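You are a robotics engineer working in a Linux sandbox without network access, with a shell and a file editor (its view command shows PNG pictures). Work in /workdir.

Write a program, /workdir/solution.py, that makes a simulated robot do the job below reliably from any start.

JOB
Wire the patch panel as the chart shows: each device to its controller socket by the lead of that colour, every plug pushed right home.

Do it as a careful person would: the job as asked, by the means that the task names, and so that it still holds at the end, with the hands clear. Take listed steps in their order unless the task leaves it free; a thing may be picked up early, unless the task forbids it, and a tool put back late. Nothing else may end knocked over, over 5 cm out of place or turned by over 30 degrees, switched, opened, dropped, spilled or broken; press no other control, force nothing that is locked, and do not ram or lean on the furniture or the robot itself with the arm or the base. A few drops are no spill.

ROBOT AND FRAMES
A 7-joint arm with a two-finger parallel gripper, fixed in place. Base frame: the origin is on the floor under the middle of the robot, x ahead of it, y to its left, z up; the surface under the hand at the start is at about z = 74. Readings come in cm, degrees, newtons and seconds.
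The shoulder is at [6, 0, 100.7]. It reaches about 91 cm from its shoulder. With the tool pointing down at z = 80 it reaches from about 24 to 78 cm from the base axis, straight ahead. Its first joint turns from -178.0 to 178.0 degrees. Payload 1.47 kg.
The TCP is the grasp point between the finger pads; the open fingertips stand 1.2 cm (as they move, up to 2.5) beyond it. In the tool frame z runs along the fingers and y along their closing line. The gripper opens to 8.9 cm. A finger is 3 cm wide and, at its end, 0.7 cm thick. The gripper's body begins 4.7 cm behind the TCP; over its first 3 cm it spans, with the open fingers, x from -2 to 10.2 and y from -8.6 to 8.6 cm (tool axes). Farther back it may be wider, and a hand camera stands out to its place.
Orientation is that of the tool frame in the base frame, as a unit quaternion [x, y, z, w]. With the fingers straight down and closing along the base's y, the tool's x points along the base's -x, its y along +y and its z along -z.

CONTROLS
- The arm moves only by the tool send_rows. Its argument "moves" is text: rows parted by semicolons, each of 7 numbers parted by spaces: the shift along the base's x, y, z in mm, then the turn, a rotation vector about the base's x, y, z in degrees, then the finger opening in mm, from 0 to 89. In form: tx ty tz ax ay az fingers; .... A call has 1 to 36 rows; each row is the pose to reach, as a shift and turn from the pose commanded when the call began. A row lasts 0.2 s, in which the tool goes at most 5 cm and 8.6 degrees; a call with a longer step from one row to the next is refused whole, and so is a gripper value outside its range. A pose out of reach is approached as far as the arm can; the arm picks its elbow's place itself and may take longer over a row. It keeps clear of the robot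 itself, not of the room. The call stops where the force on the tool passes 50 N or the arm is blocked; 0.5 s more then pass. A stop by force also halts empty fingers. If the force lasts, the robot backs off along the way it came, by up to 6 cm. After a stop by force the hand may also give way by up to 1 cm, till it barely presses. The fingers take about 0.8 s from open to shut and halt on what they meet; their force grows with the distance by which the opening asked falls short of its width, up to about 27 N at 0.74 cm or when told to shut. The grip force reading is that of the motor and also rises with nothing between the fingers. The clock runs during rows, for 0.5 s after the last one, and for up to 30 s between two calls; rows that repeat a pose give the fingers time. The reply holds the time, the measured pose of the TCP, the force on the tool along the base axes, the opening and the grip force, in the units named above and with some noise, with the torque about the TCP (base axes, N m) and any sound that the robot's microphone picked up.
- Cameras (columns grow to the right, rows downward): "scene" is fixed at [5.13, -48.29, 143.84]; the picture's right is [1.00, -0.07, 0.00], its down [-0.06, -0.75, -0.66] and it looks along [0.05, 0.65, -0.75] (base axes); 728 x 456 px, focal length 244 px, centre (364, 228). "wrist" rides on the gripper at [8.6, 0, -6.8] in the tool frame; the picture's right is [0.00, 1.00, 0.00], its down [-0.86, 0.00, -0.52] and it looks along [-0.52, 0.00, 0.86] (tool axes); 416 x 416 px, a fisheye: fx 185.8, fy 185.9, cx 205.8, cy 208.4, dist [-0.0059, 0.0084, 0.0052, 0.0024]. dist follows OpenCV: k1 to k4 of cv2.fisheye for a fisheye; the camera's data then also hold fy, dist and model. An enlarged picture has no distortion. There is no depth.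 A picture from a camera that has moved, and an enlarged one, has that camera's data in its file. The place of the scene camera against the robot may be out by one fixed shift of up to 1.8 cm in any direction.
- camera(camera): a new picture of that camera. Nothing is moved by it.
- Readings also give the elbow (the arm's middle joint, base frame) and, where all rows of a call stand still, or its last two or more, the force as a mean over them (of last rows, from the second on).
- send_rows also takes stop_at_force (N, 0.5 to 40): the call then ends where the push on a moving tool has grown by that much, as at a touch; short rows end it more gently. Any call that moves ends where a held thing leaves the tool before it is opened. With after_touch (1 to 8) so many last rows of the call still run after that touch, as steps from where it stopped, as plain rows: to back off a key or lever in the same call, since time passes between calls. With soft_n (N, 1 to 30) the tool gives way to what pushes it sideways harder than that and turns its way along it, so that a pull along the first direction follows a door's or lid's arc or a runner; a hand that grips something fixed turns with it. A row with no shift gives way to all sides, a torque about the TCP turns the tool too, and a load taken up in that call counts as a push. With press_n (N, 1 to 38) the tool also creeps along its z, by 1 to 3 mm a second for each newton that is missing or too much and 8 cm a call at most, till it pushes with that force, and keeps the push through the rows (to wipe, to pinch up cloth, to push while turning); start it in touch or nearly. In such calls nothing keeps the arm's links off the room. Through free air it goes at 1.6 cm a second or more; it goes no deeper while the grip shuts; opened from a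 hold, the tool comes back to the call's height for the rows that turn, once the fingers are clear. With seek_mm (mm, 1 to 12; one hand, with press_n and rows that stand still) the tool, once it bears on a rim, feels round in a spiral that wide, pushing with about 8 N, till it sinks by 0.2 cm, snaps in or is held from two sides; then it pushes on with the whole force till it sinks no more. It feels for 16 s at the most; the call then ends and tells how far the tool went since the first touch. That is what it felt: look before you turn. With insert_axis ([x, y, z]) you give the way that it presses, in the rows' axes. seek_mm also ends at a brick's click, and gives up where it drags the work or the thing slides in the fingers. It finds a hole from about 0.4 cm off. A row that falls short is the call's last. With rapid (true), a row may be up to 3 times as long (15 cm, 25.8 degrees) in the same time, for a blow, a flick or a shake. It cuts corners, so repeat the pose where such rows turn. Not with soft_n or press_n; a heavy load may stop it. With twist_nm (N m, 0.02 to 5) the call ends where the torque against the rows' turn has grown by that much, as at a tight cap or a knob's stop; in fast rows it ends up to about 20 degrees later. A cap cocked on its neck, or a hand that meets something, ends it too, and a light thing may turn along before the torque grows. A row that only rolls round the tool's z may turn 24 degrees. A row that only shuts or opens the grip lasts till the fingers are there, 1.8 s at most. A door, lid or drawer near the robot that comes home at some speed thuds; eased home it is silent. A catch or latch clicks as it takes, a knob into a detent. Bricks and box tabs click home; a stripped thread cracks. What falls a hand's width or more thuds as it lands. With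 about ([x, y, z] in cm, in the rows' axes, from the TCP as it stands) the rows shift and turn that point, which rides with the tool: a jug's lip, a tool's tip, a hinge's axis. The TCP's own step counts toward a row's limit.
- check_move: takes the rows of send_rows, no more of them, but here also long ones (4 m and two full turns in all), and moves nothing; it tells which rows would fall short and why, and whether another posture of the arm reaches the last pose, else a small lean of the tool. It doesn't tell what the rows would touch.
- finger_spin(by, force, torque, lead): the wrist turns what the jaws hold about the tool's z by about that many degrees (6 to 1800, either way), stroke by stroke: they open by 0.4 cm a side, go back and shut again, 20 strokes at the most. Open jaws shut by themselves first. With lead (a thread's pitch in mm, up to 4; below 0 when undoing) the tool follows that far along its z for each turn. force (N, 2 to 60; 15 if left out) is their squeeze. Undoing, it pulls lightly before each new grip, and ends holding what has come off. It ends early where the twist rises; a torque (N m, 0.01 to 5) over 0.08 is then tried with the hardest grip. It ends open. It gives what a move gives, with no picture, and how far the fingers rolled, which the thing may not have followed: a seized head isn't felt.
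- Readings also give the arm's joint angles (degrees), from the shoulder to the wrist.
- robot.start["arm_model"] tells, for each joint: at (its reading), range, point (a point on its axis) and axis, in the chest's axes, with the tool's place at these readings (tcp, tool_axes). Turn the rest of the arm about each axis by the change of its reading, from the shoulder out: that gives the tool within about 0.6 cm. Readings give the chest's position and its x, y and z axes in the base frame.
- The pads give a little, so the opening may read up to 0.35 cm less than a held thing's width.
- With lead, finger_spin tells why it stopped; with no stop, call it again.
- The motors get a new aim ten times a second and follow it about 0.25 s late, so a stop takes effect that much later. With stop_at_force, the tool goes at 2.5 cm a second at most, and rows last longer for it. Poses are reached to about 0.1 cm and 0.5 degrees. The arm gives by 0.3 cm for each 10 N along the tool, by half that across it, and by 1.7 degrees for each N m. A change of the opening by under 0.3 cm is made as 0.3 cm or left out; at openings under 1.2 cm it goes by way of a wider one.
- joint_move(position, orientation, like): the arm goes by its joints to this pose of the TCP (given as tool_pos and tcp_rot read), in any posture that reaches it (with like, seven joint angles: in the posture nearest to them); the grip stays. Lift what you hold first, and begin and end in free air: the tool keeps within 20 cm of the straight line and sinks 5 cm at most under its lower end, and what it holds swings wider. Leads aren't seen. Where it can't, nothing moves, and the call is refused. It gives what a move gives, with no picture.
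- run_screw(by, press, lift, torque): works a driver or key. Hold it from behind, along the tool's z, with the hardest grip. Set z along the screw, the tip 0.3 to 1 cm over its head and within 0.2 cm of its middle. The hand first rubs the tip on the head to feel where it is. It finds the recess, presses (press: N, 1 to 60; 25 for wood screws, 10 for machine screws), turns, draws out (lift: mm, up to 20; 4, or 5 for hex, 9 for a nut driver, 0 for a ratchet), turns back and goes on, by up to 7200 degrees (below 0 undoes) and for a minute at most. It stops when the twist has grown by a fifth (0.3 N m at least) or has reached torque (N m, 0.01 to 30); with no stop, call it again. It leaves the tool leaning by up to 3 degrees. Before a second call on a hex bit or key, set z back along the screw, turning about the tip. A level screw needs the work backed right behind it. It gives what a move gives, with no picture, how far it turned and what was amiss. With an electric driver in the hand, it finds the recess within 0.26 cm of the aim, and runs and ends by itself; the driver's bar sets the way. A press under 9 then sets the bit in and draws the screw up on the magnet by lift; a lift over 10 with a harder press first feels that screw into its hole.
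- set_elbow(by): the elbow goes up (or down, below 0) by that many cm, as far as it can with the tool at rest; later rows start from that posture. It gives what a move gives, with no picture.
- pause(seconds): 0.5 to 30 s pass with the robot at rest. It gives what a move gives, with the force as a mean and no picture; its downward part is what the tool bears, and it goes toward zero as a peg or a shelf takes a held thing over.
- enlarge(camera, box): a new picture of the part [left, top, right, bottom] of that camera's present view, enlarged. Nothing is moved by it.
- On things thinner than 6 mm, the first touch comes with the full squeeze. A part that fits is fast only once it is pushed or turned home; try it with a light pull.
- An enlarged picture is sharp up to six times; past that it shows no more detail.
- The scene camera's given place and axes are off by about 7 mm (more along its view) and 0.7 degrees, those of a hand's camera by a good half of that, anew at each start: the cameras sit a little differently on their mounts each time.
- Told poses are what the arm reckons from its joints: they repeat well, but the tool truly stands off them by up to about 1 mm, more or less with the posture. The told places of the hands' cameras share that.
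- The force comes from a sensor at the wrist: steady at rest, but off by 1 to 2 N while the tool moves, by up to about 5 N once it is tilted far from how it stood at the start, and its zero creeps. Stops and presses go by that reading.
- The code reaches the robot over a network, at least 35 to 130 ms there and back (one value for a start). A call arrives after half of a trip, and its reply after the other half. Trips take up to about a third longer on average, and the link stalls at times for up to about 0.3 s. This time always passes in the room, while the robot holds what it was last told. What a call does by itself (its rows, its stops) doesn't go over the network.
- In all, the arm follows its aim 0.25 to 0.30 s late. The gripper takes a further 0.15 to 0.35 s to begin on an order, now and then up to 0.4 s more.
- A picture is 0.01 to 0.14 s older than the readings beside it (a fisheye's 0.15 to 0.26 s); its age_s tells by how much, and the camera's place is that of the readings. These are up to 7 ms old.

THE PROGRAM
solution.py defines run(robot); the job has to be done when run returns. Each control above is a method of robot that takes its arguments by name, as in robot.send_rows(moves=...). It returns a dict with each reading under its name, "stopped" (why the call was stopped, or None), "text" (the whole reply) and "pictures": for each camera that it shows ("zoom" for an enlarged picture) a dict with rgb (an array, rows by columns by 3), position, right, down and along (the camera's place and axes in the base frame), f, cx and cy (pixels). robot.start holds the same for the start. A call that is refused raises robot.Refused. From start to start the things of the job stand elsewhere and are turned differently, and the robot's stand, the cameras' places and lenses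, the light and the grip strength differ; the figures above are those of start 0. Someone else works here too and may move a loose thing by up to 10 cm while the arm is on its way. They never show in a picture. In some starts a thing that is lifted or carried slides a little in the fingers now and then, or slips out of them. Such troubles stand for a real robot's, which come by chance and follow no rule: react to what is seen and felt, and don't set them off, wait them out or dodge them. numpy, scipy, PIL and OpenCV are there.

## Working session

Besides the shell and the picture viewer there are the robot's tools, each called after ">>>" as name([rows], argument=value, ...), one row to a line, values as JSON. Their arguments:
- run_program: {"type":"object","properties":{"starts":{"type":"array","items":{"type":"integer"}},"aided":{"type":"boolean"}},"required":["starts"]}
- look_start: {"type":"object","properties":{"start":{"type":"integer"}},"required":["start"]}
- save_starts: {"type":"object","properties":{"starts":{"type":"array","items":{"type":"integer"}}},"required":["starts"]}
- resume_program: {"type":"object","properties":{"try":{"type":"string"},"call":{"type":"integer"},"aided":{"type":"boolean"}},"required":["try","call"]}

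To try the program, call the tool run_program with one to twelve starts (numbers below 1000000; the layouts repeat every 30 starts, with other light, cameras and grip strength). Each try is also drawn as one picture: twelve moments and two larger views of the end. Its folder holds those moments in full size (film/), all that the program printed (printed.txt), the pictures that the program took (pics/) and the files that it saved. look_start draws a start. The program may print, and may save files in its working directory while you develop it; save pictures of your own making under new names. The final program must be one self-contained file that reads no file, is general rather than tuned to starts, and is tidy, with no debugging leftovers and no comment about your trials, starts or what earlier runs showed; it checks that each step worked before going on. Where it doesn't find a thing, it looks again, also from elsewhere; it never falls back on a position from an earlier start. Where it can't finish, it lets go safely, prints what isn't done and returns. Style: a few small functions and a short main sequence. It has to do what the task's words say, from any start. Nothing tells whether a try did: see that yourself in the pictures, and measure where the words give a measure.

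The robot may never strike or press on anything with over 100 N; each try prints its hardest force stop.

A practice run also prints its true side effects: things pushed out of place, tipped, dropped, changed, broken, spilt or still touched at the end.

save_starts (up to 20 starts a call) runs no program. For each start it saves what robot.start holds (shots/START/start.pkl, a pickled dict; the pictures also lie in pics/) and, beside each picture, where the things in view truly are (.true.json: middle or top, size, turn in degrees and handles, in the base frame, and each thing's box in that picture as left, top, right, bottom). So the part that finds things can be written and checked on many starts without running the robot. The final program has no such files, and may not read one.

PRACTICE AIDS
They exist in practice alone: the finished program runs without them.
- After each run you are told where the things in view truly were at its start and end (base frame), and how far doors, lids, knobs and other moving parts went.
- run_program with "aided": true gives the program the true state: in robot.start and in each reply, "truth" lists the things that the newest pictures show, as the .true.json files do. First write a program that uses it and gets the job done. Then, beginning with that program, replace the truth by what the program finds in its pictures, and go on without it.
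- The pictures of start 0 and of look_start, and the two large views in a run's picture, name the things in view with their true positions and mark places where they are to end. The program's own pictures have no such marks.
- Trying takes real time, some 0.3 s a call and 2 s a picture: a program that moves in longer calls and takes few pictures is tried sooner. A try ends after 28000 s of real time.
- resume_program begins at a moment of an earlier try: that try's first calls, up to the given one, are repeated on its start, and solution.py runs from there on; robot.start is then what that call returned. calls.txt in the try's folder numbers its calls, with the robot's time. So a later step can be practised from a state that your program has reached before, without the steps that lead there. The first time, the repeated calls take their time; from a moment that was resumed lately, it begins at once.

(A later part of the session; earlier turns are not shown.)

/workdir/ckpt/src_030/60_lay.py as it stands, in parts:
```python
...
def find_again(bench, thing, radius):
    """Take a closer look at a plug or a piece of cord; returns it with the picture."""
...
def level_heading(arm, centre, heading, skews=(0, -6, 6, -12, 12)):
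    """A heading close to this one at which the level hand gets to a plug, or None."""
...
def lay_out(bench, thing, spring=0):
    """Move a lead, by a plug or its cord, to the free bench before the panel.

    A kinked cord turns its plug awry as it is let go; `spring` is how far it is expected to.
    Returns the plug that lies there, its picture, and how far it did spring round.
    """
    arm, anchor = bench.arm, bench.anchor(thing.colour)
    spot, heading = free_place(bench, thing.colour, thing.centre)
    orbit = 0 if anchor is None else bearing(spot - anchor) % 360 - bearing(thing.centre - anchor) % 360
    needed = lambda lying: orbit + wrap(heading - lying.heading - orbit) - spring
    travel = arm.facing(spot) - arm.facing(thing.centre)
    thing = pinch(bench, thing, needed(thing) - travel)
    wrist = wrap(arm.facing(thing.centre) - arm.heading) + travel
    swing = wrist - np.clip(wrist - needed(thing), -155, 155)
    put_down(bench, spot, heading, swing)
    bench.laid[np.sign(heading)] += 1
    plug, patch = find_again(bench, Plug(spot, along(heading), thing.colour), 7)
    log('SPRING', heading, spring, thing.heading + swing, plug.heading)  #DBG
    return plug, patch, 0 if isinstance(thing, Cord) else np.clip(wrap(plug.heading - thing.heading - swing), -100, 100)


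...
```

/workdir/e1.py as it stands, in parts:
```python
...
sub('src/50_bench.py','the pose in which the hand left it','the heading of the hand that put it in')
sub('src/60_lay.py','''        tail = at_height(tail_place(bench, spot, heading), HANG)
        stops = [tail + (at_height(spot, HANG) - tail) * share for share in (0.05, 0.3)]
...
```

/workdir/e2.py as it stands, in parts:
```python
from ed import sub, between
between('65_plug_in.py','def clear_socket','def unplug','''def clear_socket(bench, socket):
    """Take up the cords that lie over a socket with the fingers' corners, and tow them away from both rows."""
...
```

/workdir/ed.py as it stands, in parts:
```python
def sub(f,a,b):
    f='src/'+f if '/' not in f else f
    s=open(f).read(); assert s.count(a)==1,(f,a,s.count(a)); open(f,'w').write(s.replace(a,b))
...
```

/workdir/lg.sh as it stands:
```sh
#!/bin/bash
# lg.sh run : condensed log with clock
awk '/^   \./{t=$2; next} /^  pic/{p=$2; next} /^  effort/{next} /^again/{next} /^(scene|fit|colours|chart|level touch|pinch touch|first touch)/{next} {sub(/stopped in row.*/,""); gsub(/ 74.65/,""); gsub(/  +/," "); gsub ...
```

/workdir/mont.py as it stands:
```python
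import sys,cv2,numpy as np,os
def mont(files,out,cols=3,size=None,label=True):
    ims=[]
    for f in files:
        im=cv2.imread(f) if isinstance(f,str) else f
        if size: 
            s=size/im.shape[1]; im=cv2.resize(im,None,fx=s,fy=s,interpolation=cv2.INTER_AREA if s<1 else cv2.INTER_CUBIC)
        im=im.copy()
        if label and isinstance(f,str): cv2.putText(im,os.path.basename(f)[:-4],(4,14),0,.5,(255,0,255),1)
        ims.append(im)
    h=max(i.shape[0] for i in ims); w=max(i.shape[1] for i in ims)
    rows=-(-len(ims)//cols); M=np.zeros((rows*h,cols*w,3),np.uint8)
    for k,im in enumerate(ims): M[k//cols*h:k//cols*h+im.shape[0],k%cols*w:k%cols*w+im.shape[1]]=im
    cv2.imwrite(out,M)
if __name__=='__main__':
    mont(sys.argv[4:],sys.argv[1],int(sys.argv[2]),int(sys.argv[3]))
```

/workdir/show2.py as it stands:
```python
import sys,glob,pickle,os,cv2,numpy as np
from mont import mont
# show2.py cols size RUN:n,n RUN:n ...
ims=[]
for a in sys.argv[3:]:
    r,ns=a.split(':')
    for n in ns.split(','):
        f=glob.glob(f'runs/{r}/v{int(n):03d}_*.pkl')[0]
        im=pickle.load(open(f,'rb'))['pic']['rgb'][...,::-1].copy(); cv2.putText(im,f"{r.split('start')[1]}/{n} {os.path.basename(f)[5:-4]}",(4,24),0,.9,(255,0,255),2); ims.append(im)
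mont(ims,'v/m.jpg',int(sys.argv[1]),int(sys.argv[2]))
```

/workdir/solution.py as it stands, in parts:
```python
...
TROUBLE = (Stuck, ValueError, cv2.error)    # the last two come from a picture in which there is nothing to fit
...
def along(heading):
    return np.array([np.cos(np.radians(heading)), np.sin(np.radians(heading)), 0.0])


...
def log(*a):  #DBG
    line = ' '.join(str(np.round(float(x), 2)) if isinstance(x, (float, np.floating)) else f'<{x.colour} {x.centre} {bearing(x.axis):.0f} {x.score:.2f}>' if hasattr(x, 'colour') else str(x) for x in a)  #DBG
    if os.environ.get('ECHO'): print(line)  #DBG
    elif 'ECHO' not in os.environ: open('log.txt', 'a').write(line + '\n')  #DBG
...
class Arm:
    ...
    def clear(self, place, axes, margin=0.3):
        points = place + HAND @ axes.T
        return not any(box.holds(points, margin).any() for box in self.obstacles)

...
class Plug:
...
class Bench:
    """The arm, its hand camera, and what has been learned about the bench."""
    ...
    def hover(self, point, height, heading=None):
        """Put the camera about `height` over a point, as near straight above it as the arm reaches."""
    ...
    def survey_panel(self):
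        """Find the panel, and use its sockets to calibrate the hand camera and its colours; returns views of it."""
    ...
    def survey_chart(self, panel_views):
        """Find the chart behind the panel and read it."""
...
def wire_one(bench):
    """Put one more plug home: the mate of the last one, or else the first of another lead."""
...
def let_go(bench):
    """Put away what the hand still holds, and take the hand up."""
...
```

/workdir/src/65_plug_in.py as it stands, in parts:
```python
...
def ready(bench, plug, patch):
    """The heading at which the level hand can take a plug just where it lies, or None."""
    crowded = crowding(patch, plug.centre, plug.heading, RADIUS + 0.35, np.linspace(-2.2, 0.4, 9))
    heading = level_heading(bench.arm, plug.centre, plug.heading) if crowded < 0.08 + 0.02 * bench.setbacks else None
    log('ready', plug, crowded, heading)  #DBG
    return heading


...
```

```bash
cd /workdir && n=$(grep -n 'passed its limit' runs/030_start66/log.txt | cut -d: -f1); sed -n "$((n-8)),$((n+4))p" runs/030_start66/log.txt | cut -c1-170; ./lg.sh 030_start90 | awk '$1>1200' | grep -v ' dab' | cut -c1-110 | head -70
```

```text
   . 763.8 [57.69 18.58 81.59] [-1.0, -0.5, 5.2] 1.27 28.3 [ 69  33 -45 116  -6  35 -95]  
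   . 765.0 [57.67 18.58 81.54] [-0.4, -0.6, 7.0] 1.27 27.7 [ 70  33 -45 116  -6  35 -95]  
   . 766.2 [57.7  18.59 81.47] [-1.6, -0.9, 10.3] 1.27 28.2 [ 69  33 -45 116  -6  35 -95]  
   . 767.5 [57.7  18.62 81.4 ] [-2.4, -1.1, 12.7] 1.27 27.3 [ 69  34 -45 116  -6  35 -95]  
   . 768.7 [57.74 18.61 81.34] [-3.4, -0.7, 16.2] 1.27 27.8 [ 69  34 -45 116  -6  35 -95]  
   . 769.9 [57.75 18.59 81.16] [-2.1, -0.5, 15.7] 1.27 27.6 [ 69  34 -45 116  -6  34 -95]  
   . 771.1 [57.76 18.6  81.13] [-3.4, -1.7, 18.8] 1.27 28.0 [ 69  34 -45 116  -6  35 -94]  
   . 774.2 [57.74 18.58 80.9 ] [-1.9, -0.8, 17.8] 1.27 28.3 [ 70  35 -46 116  -5  34 -95]  
   . 775.6 [57.71 18.66 80.8 ] [-1.3, 1.2, 1.8] 1.27 28.3 [ 70  35 -46 116  -6  34 -95] row 5: the force on the tool passed its limit at 50 N (the  snap
STUCK the hand was stopped at the panel
scene 56 fail []
place [33.86 36.94 74.65] 116.11 2.4 20
   . 793.5 [34.19 24.25 85.95] [1.0, -0.5, 0.2] 1.27 27.6 [  44   13  -34  137   62   82 -152]  pop
1202 p91 pinch [98. 0. 0.] [0. 0. 0. 0. 0. 0. 0. 0. 0. 0.]
1265 p92 SPRING 112 0 -248.0 86.08
1265 p92 ready <yellow [33.49 21.83] 86 0.96> 0.0 92.08
1273 p93 ready <yellow [33.41 21.94] 86 0.97> 0.0 92.25
1280 p94 held 1.31 <off0.65 y0.15 p1 w-3 sc0.77>
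1287 p95 pin <off0.61 y0.12 p1 w-3 sc0.74>
1311 p95 SEAT True 0.42:2 0.69:-0 0.77:3 0.83:5 0.90:8 0.93:11 0.93:15 1.51:8*r
1324 p97 PLUG <yellow [34.42 -2.44] -130 0.89> (1, 2)
1324 p97 ready <yellow [34.42 -2.44] -130 0.89> 0.22 None
1324 p97 place [ 30.89 -14.15 ] -124.62 1.13 20
1331 p99 pinch [54. 0. 0.] [0.2 0.17 0.28 0.13 0.32 0.06 0.34 0. 0.33 0. ]
1359 p100 STUCK the yellow lead is not where it was
1364 p102 PLUG <yellow [40.72 -5.18] -90 0.94> (1, 2)
1364 p102 ready <yellow [40.72 -5.18] -90 0.94> 0.2 None
1364 p102 place [33.71 27.87] 120.68 2.33 20
1372 p104 pinch [92. 0. 0.] [0.2 0.18 0.21 0.14 0.23 0.09 0.19 0.02 0.14 0. ]
1413 p105 STUCK the yellow lead is not where it was
1419 p107 PLUG <yellow [40.54 19.41] 120 0.82> (1, 2)
1419 p107 ready <yellow [40.54 19.41] 120 0.82> 0.09 None
1419 p107 place [33.71 27.87] 120.68 4.23 20
1427 p109 pinch [125. 0. 0.] [0.08 0.05 0.1 0.04 0.08 0.07 0.08 0.08 0.1 0.13]
1434 p109 STUCK the fingers did not get the yellow lead alone
1459 p111 UNPLUG (0, 0) [0. 0.01 0.05] 1.28
1471 p111 place [33.73 24.87] 112.0 4.4 20
1535 p111 STUCK the yellow lead has to be begun again
1550 p115 PLUG <yellow [29.64 6.94] -60 0.99> (0, 0)
1550 p115 place [30.85 -5.15] -112 4.33 20
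1558 p117 pinch [-55. 0. 0.] [0. 0. 0. 0. 0. 0. 0. 0. 0. 0.]
1618 p118 SPRING -112 0 -112.0 -60.23
1618 p118 ready <yellow [30.54 -5.52] -60 0.95> 0.07 None
1618 p118 place [36.73 24.88] 112 3.87 20
1627 p120 pinch [-60. 0. 0.] [0. 0. 0. 0. 0. 0. 0.02 0. 0.04 0. ]
1684 p121 SPRING 112 51.77 60.23 32.79
1684 p121 ready <yellow [36.24 26.11] 33 0.91> 0.12 None
1684 p121 place [36.73 24.88] 112 8.35 20
1692 p123 pinch [30. 0. 0.] [0.04 0.02 0.06 0. 0.06 0. 0.08 0. 0.07 0. ]
1758 p124 SPRING 112 -27.44 139.44 161.25
1758 p124 ready <yellow [34.16 23.25] 161 0.97> 0.02 149.25
1763 p125 ready <yellow [33.78 23.51] 175 0.96> 0.03 None
1763 p125 place [33.85 -5.13] -112 6.51 20
1776 p127 pinch [-7. 0. 0.] [0. 0. 0.01 0. 0.05 0. 0.1 0. 0.09 0. ]
1833 p128 SPRING -112 21.81 226.19 -171.5
1833 p128 ready <yellow [35.55 -6.23] -171 0.91> 0.14 None
1833 p128 STUCK the yellow plug would not lie well
1846 p132 PLUG <yellow [36.54 11.82] 40 0.97> (0, 0)
1846 p132 ready <yellow [36.54 11.82] 40 0.97> 0.06 None
1846 p132 place [ 33.88 -11.13 ] -112 10.11 20
1854 p134 pinch [41. 0. 0.] [0. 0. 0. 0. 0.01 0. 0.03 0. 0.02 0. ]
1912 p135 SPRING -112 0 -112.0 -138.38
1912 p135 ready <yellow [ 34.48 -10.18 ] -138 0.91> 0.0 -132.38
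1918 p136 ready <yellow [ 34.5 -10.14 ] -138 0.97> 0.0 -132.47
1925 p137 held 1.28 <off0.73 y0.10 p1 w0 sc0.79>
1932 p138 pin <off0.66 y0.17 p1 w-1 sc0.81>
1957 p138 SEAT True 0.46:3 0.72:3 0.80:6 0.86:8 0.90:10 0.98:13 1.03:15 1.49:10*r
1970 p140 PLUG <yellow [29.94 12.32] 140 0.96> (1, 2)
1970 p140 ready <yellow [29.94 12.32] 140 0.96> 0.13 None
1970 p140 place [33.7 30.87] 116.96 1.29 20
1978 p142 pinch [-36. 0. 0.] [0.12 0.09 0.12 0.06 0.12 0.02 0.12 0. 0.1 0. ]
2009 p143 STUCK the yellow lead is not where it was
2015 p145 PLUG <yellow [38.18 23.5 ] 110 1.00> (1, 2)
2015 p145 ready <yellow [38.18 23.5 ] 110 1.00> 0.13 None
2015 p145 place [ 30.89 -14.15 ] -124.62 2.47 20
2023 p147 pinch [-66. 0. 0.] [0.1 0.08 0.12 0.04 0.15 0. 0.14 0. 0.13 0. ]
2065 p148 STUCK the yellow lead is not where it was
2070 p150 PLUG <yellow [36.94 -9.41] -110 0.92> (1, 2)
2070 p150 ready <yellow [36.94 -9.41] -110 0.92> 0.1 -110.0
2076 p151 ready <yellow [36.74 -9.29] -115 0.96> 0.01 -115.47
2083 p152 held 1.28 <off-0.03 y0.05 p-2 w-0 sc0.76>
2086 p153 ready <yellow [36.86 -8.53] -109 0.97> 0.0 -108.75
2092 p154 held 1.28 <off1.64 y0.02 p25 w-1 sc0.54>
```

```bash
cd /workdir && python show2.py 6 300 030_start90:97,99,100,102,104,105,107,109,115,118,121,124,128,135,140,142,143,145,147,148,150,152,154,159 030_start105:109,115,125,135,145,150
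```

```text
(no output)
```

View /workdir/v/m.jpg

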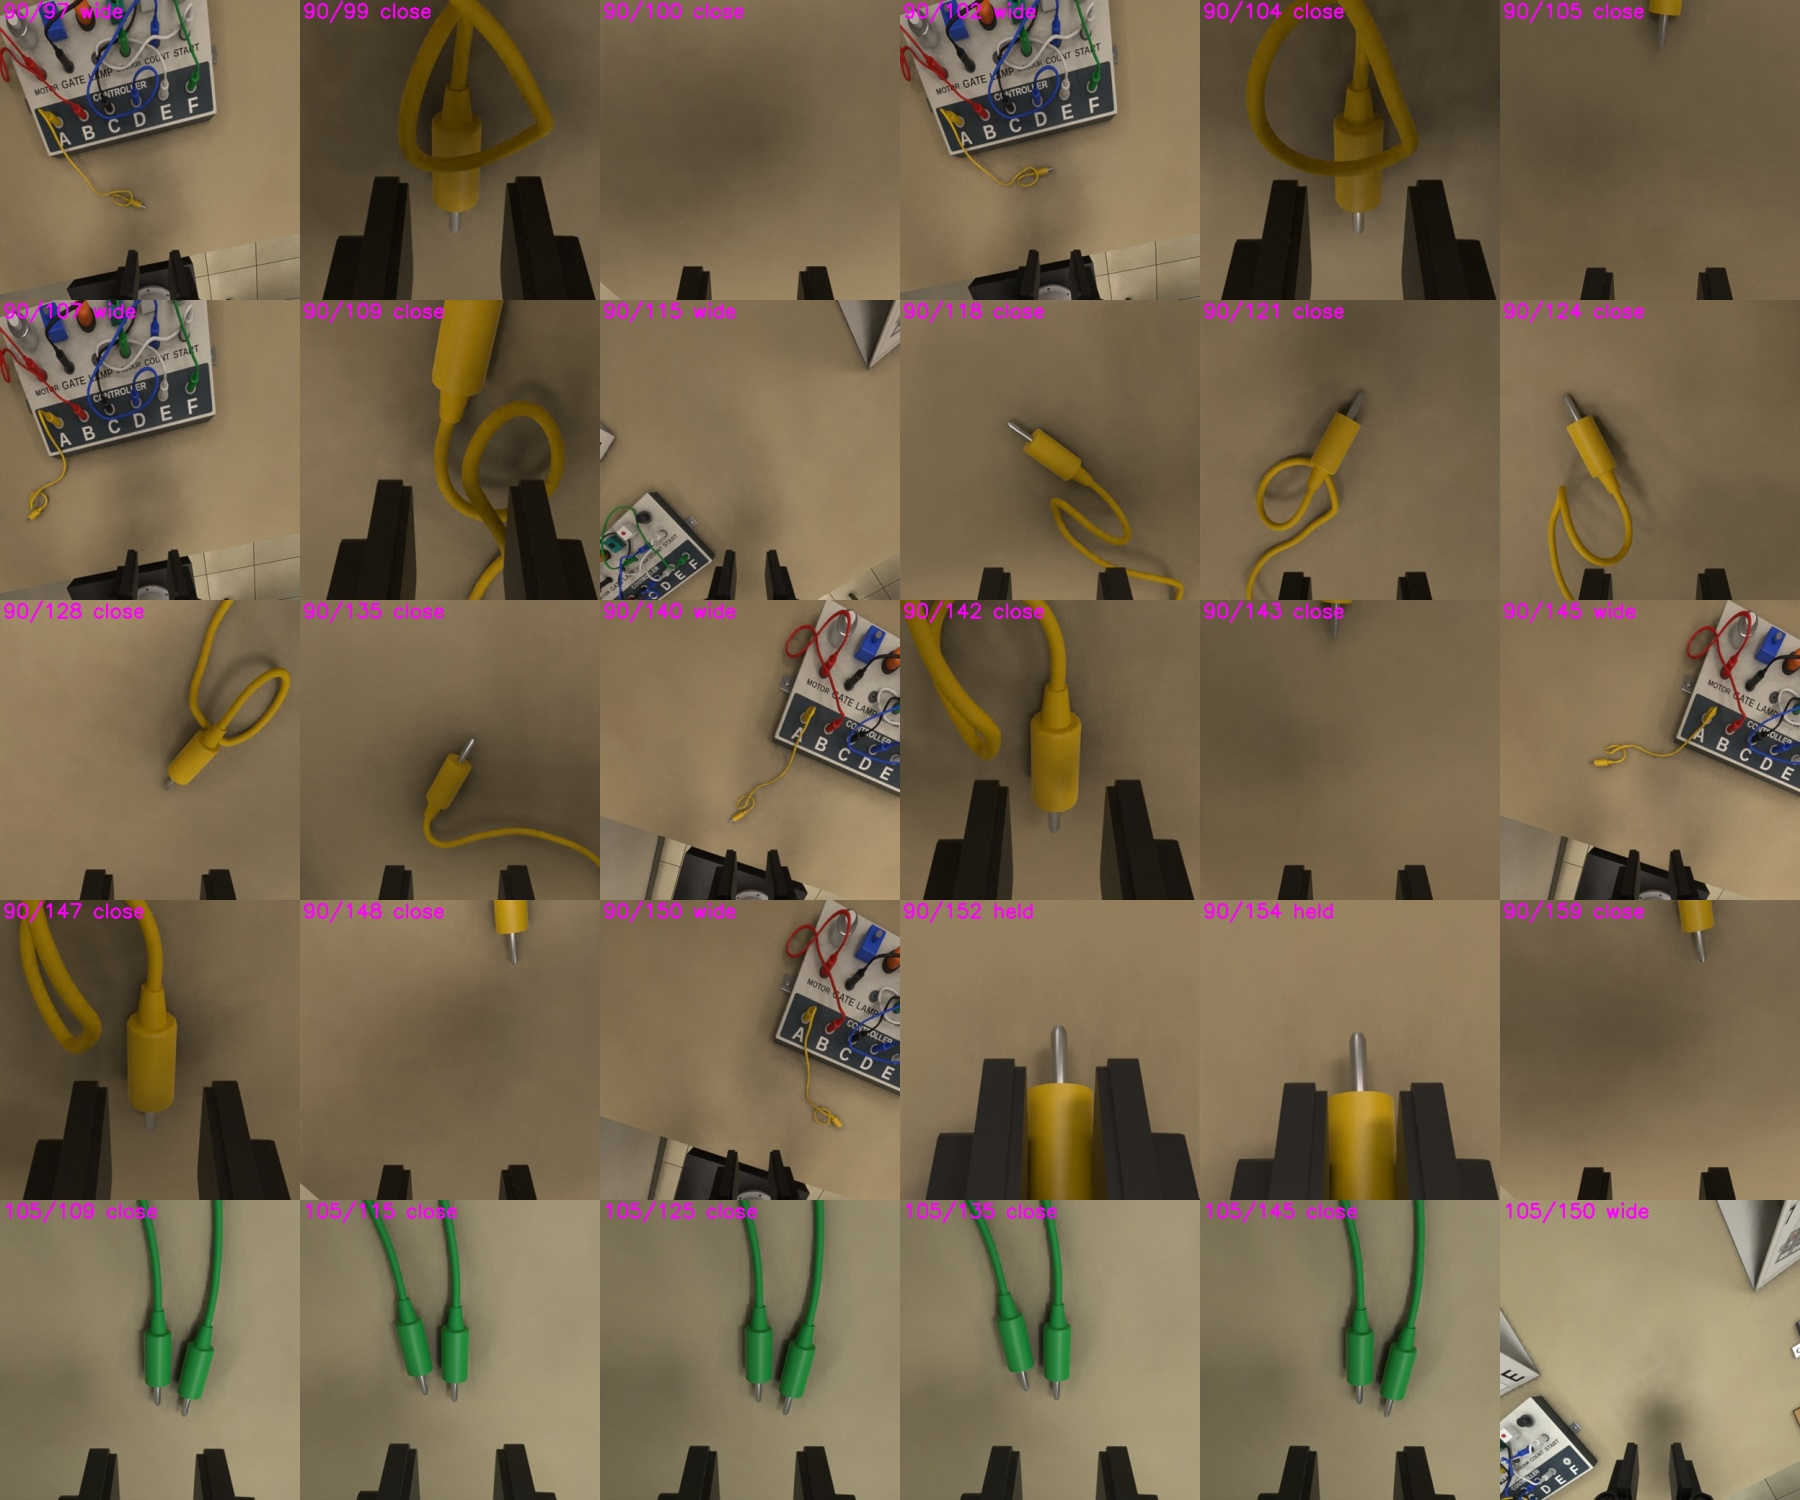

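```bash
cd /workdir && ./lg.sh 030_start90 | awk '$1>2236' | grep -v 'CLEAR\| place' | cut -c1-100 | head -50; ./lg.sh 030_start105 | awk '$1>1615 && $1<2000' | grep 'PLUG\|pinch\|STUCK' | cut -c1-110; ls runs/030_start90 | grep -E 'v1(7|8)' | tr '\n' ' '
```

```text
2254 p165 PLUG <yellow [32.83 -7.72] -140 0.95> (0, 0)
2262 p167 pinch [37. 0. 0.] [0. 0. 0. 0. 0. 0. 0. 0. 0. 0.]
2319 p168 SPRING 112 0 112.0 -7.08
2319 p168 ready <yellow [34.89 31.27] -7 0.88> 0.02 None
2329 p170 pinch [-8. 0. 0.] [0.01 0.02 0. 0.06 0. 0.09 0. 0.12 0. 0.12]
2386 p171 SPRING -112 -100.0 -12.0 5.45
2386 p171 ready <yellow [32.96 -5.11] 5 0.90> 0.05 None
2394 p173 pinch [4. 0. 0.] [0.16 0.14 0.14 0.12 0.11 0.09 0.09 0.05 0.06 0.01]
2451 p174 SPRING 112 17.45 94.55 62.28
2451 p174 ready <yellow [32.99 26.6 ] 62 0.87> 0.01 None
2460 p176 pinch [61. 0. 0.] [0.13 0.11 0.07 0.1 0.04 0.09 0.05 0.08 0.04 0.03]
2517 p177 SPRING -112 -32.27 -79.73 -100.75
2517 p177 ready <yellow [31.33 -2.89] -101 0.90> 0.02 -100.75
2523 p178 ready <yellow [31.27 -2.99] -99 0.88> 0.03 -99.41
2530 p179 held 1.28 <off0.65 y0.03 p6 w-0 sc0.59>
2536 p180 pin <off0.64 y-0.05 p6 w-1 sc0.58>
2541 p180 dab [0. 0.] -0.67:2 -0.65:4
2544 p181 wipe [3.6 1.2 0.6 0.6 0.6 0.6 0.6 0.6 0.6 1.2 4. 4. 4. 4. 4. 4. 4. 3.6]
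2546 p182 pin <off0.73 y0.04 p6 w-0 sc0.50>
2551 p182 dab [0. 0.] -0.69:2 -0.68:4
2554 p183 wipe [3.6 3.6 4. 4. 4. 4. 4. 4. 4. 1.2 0.6 0.6 0.6 0.6 0.6 0.6 0.6 1.2]
2556 p184 pin <off0.62 y-0.36 p6 w1 sc0.46>
2562 p184 dab [0. 0.] -1.20:2 -1.17:5
2565 p185 wipe [3.6 1.2 0.6 0.6 0.6 0.6 0.6 0.6 0.6 1.2 4. 4. 4. 4. 4. 4. 4. 3.6]
2567 p186 pin <off0.64 y-0.32 p6 w-1 sc0.46>
2572 p186 dab [0. 0.] -1.13:2 -1.10:4
2741 p191 STUCK the yellow plug did not go home
1628 p108 PLUG <green [41.56 46.26] 170 0.96> (0, 5)
1637 p110 pinch [-10. 0. 0.] [0.23 0.25 0.24 0.2 0.25 0.14 0.18 0.08 0.13 0.02]
1640 p110 STUCK the fingers found no room beside the green lead
1665 p114 PLUG <green [40.38 44.51] 160 0.98> (0, 5)
1673 p116 pinch [-20. 0. 0.] [0.2 0.16 0.24 0.13 0.23 0.07 0.21 0.02 0.15 0. ]
1677 p116 STUCK the fingers found no room beside the green lead
1723 p124 PLUG <green [41.53 46.39] 170 0.97> (0, 5)
1732 p126 pinch [-10. 0. 0.] [0.23 0.22 0.21 0.21 0.2 0.15 0.17 0.09 0.12 0.03]
1735 p126 STUCK the fingers found no room beside the green lead
1781 p134 PLUG <green [40.26 44.57] 160 0.98> (0, 5)
1789 p136 pinch [-20. 0. 0.] [0.22 0.15 0.23 0.13 0.23 0.09 0.2 0.01 0.15 0. ]
1792 p136 STUCK the fingers found no room beside the green lead
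1838 p144 PLUG <green [41.67 46.39] 170 0.97> (0, 5)
1849 p146 pinch [-10. 0. 0.] [0.22 0.21 0.21 0.2 0.19 0.15 0.16 0.09 0.11 0.03]
1852 p146 STUCK the fingers found no room beside the green lead
1896 p154 PLUG <green [44.27 45.84] 170 0.86> (0, 5)
1905 p156 pinch [-10. 0. 0.] [0.]
v170_close.pkl v171_close.pkl v172_close.pkl v173_close.pkl v174_close.pkl v175_close.pkl v176_close.pkl v177_close.pkl v178_close.pkl v179_held.pkl v180_near.pkl v181_jam.pkl v182_near.pkl v183_jam.pkl v184_near.pkl v185_jam.pkl v186_near.pkl v187_jam.pkl v188_grab.pkl v189_grab.pkl 
```

```bash
cd /workdir && python show2.py 5 350 030_start90:168,171,174,177,179,180,181,182,184,186 030_start105:110,116,126 030_start89:60,61,62,63,58 030_start91:79,82
```

```text
(no output)
```

View /workdir/v/m.jpg

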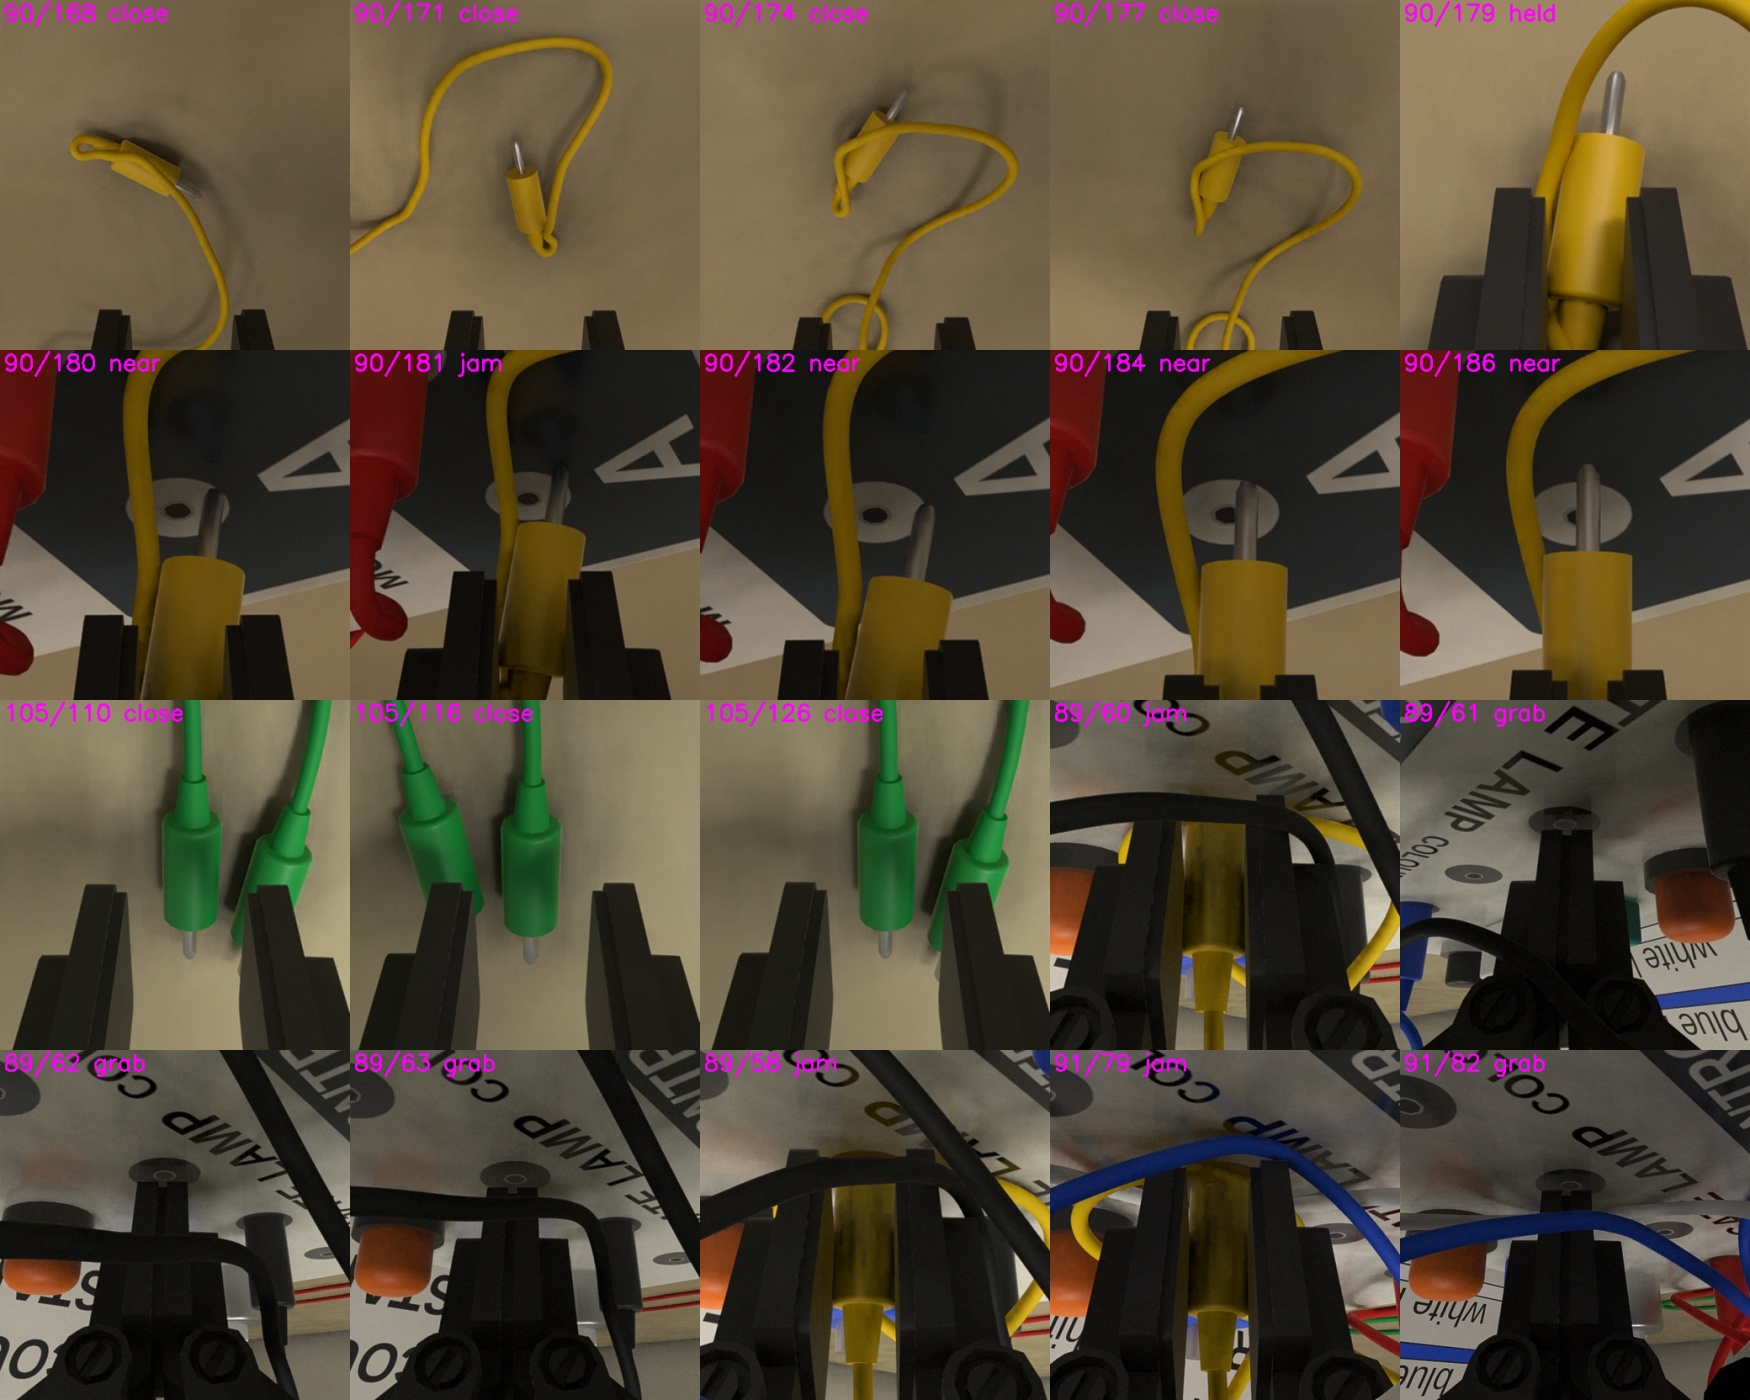

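```bash
cd /workdir && ls -d runs/*start0 runs/*start30 2>/dev/null | tr '\n' ' '; awk '/^   \./{t=$2} t>1335 && t<1415 && /^   \./' runs/030_start90/log.txt | cut -c1-75 | sed -n '1,24p'; awk '/^   \./{t=$2} t>2150 && t<2200 && /^   \./' runs/030_start90/log.txt | cut -c1-75 | sed -n '1,9p'; python show2.py 5 350 030_start90:89,90,91,92,96,110,111,112,151,153,155,158,160,161,162
```

```text
runs/003_start0 runs/010_start0 runs/012_start0 runs/016_start0 runs/017_start0    . 1335.7 [33.31 -4.15 76.53] [0.0, -0.8, 0.4] 2.09 0.1 [ -4  -9  -5 168 
   . 1336.5 [33.33 -4.13 76.62] [-0.3, -0.9, -0.4] 2.09 0.1 [ -4  -9  -5 16
   . 1338.4 [33.32 -4.14 76.62] [-0.2, -1.1, -0.3] 1.28 28.0 [ -4  -9  -5 1
   . 1349.0 [ 30.91 -14.12  80.99] [0.1, -1.0, -0.3] 1.28 27.6 [-13 -19 -19
   . 1353.2 [ 30.9  -14.14  76.6 ] [0.1, -1.2, 0.3] 1.28 28.1 [-10  -8 -21 
   . 1355.2 [ 30.9  -14.14  76.6 ] [-0.2, -1.2, -0.2] 6.05 0.1 [-10  -8 -21
   . 1357.3 [ 30.85 -14.18  86.59] [-0.1, -1.1, -0.3] 6.05 0.1 [-13 -30 -18
   . 1359.1 [ 30.86 -14.18  86.58] [-0.1, -1.0, -0.3] 2.45 0.0 [-13 -30 -18
   . 1361.1 [ 30.82 -14.06  94.05] [-0.1, -1.0, -0.5] 2.45 0.1 [-13 -38 -15
   . 1363.4 [31.22 -5.55 99.9 ] [0.2, -1.0, -0.4] 2.45 0.1 [-13 -60   0 160
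   . 1364.7 [31.14 -5.7  99.98] [0.2, -1.1, -0.3] 2.45 0.1 [-13 -61   0 160
   . 1366.8 [31.14 -5.7  99.98] [0.2, -0.9, -0.3] 2.12 0.1 [-13 -60   0 160
   . 1369.5 [40.76 -5.19 93.93] [-0.3, -0.9, -0.3] 2.12 0.1 [ -8 -21  -1 14
   . 1371.0 [40.64 -5.13 86.59] [0.0, -1.0, -0.2] 2.12 0.0 [ -7 -14  -1 150
   . 1372.7 [40.68 -5.23 79.74] [0.0, -1.2, -0.3] 2.12 0.0 [  -7   -3   -2 
   . 1373.9 [40.73 -8.21 78.59] [0.1, -1.0, -0.3] 2.12 0.0 [  -9    0   -4 
   . 1376.9 [40.7  -8.14 76.52] [0.3, -1.1, 0.2] 2.12 0.1 [  -9    4   -4  
   . 1377.8 [40.66 -8.16 76.64] [0.1, -1.0, -0.3] 2.12 0.1 [  -9    4   -4 
   . 1379.6 [40.67 -8.16 76.63] [0.1, -1.0, -0.3] 0.32 25.1 [  -9    4   -4
   . 1394.4 [33.76 12.87 85.93] [0.0, -1.1, -0.5] 0.32 25.3 [-11 -28  38 15
   . 1403.0 [33.69 27.89 81.03] [-0.1, -0.8, -0.4] 0.32 25.1 [-30   7  75 1
   . 1407.4 [33.73 27.83 76.6 ] [-0.2, -0.8, 0.3] 0.32 24.9 [-14  18  56 14
   . 1409.5 [33.74 27.82 76.6 ] [0.0, -1.0, -0.2] 5.96 0.1 [-14  18  56 144
   . 1411.5 [33.71 27.9  86.63] [-0.1, -1.1, -0.4] 5.96 0.1 [-22 -15  67 14
   . 2150.7 [31.43  9.57 99.92] [-0.6, -1.2, 0.3] 2.45 0.0 [ 20 -57   0 158
   . 2154.1 [49.54  2.8  94.06] [-0.7, -0.8, 0.5] 2.45 0.0 [ -5 -11  -2 138
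   . 2155.5 [49.44  2.87 86.28] [-0.6, -0.8, 0.6] 2.45 0.0 [ -3  -2  -2 142
   . 2160.2 [50.75  5.07 81.59] [-1.3, -0.3, 3.0] 2.45 0.3 [  0   7   1 140
   . 2161.6 [50.79  5.39 81.07] [-0.9, -0.5, 2.4] 2.45 0.2 [  0   8   1 140
   . 2163.5 [50.81  5.27 81.12] [-1.4, -1.5, 4.0] 1.28 28.0 [  0   8   1 14
   . 2164.7 [50.81  5.32 81.21] [-0.6, -3.2, -2.6] 1.28 28.4 [  0   8   1 1
   . 2166.0 [50.81  5.3  81.28] [2.0, -2.4, -7.8] 1.28 27.3 [  0   8   1 14
   . 2167.2 [50.86  5.3  81.62] [-3.0, -2.0, -1.7] 1.28 28.2 [  0   7   1 1
```

View /workdir/v/m.jpg

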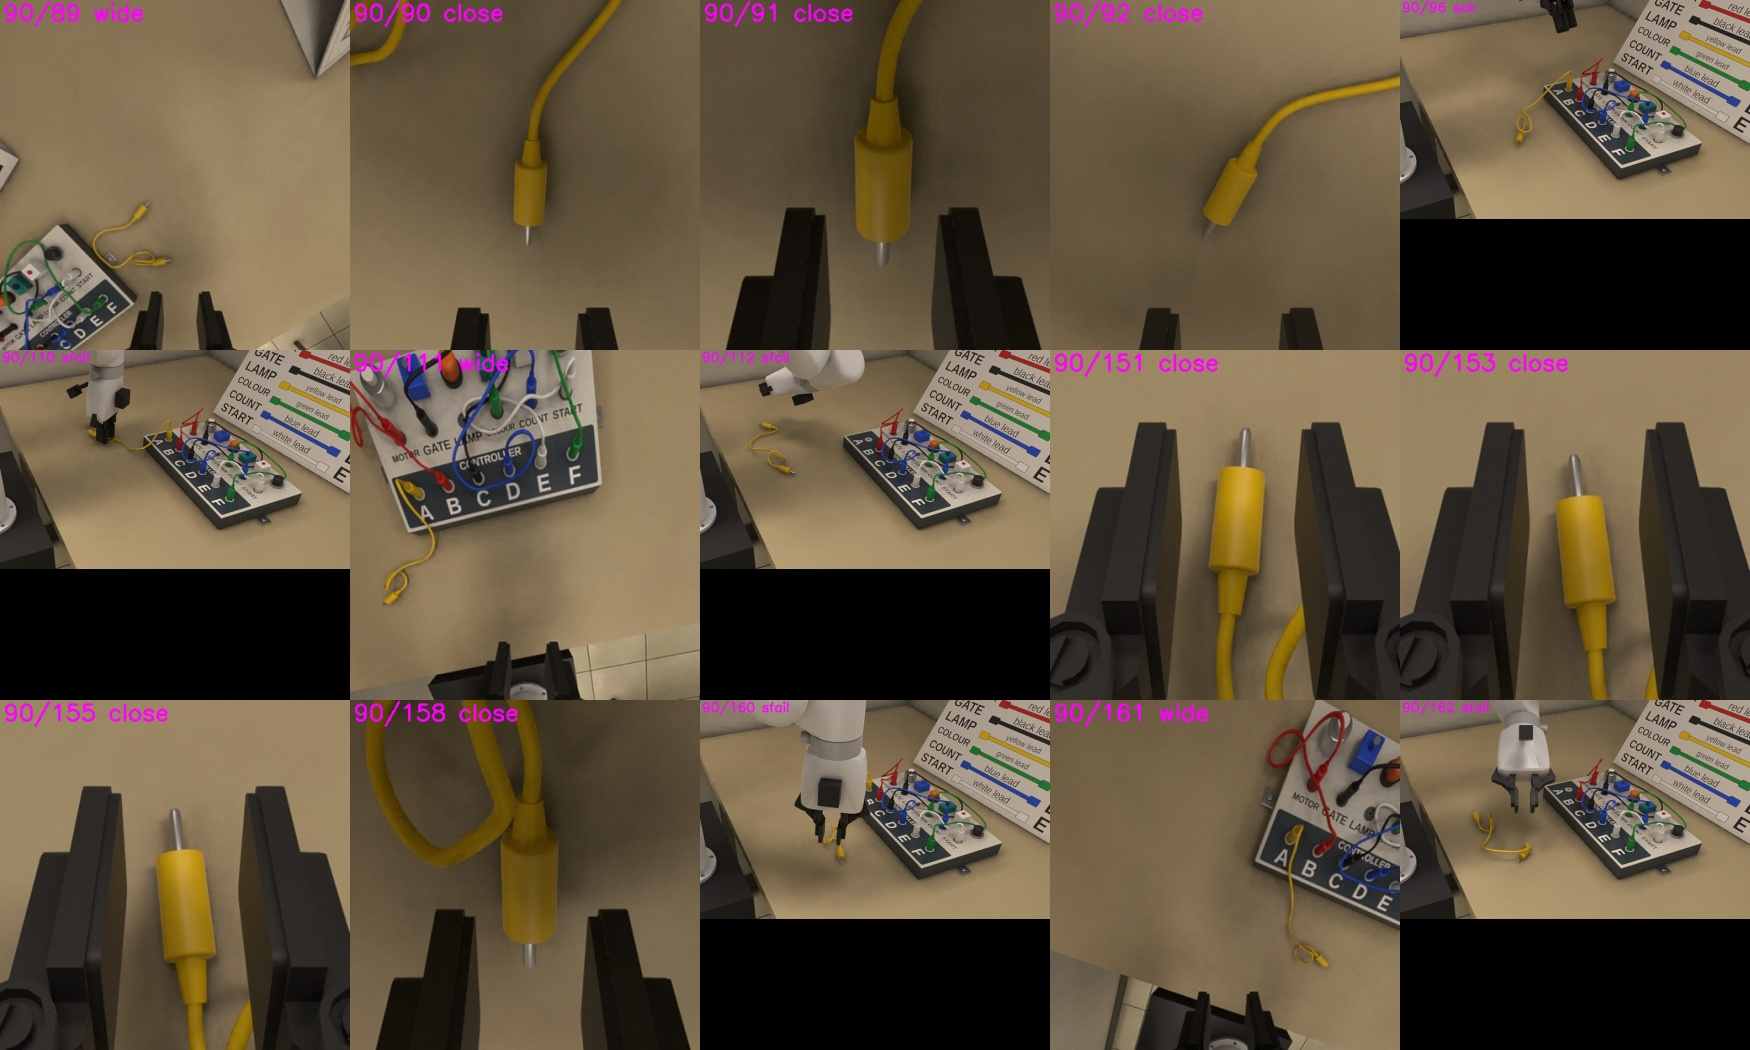

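```bash
cd /workdir && cat > e3.py <<'E'
from ed import sub, between
sub('60_lay.py','''    plug, patch = find_again(bench, Plug(spot, along(heading), thing.colour), 7)
''','''    expected = Plug(spot, along(heading), thing.colour)
    try:
        plug, patch = find_again(bench, expected, 7)
    except Stuck:
        bench.hover(spot, 22)
        plug, patch = find_again(bench, expected, 15)
''')
sub('65_plug_in.py','''    heading = level_heading(bench.arm, plug.centre, plug.heading) if crowded < 0.08 + 0.02 * bench.setbacks else None
''','''    roomy = crowded < 0.08 + 0.03 * (bench.setbacks + sum(bench.laid.values()))
    heading = level_heading(bench.arm, plug.centre, plug.heading) if roomy else None
''')
E
python e3.py && ./build.sh && cat > exp_y.py <<'E'
def run(robot):
    bench = Bench(robot); bench.random=np.random.default_rng(int(robot.start['pictures']['wrist']['rgb'].sum()))
    pickle.dump(robot.start, open('start.pkl', 'wb'))
    bench.survey_chart(bench.survey_panel()); bench.chart={'yellow':bench.chart['yellow']}
    while len(bench.wired)<2 and bench.arm.reply['clock']<650:
        try:
            wire_one(bench); bench.setbacks=0; bench.laid.clear()
        except TROUBLE as trouble:
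            log('STUCK', trouble if isinstance(trouble, Stuck) else __import__("traceback").format_exc()); bench.setbacks+=1; let_go(bench)
    print(sorted(bench.wired))
E
cat exp_y.py >> solution.py
```

```text
1505 solution.py
```

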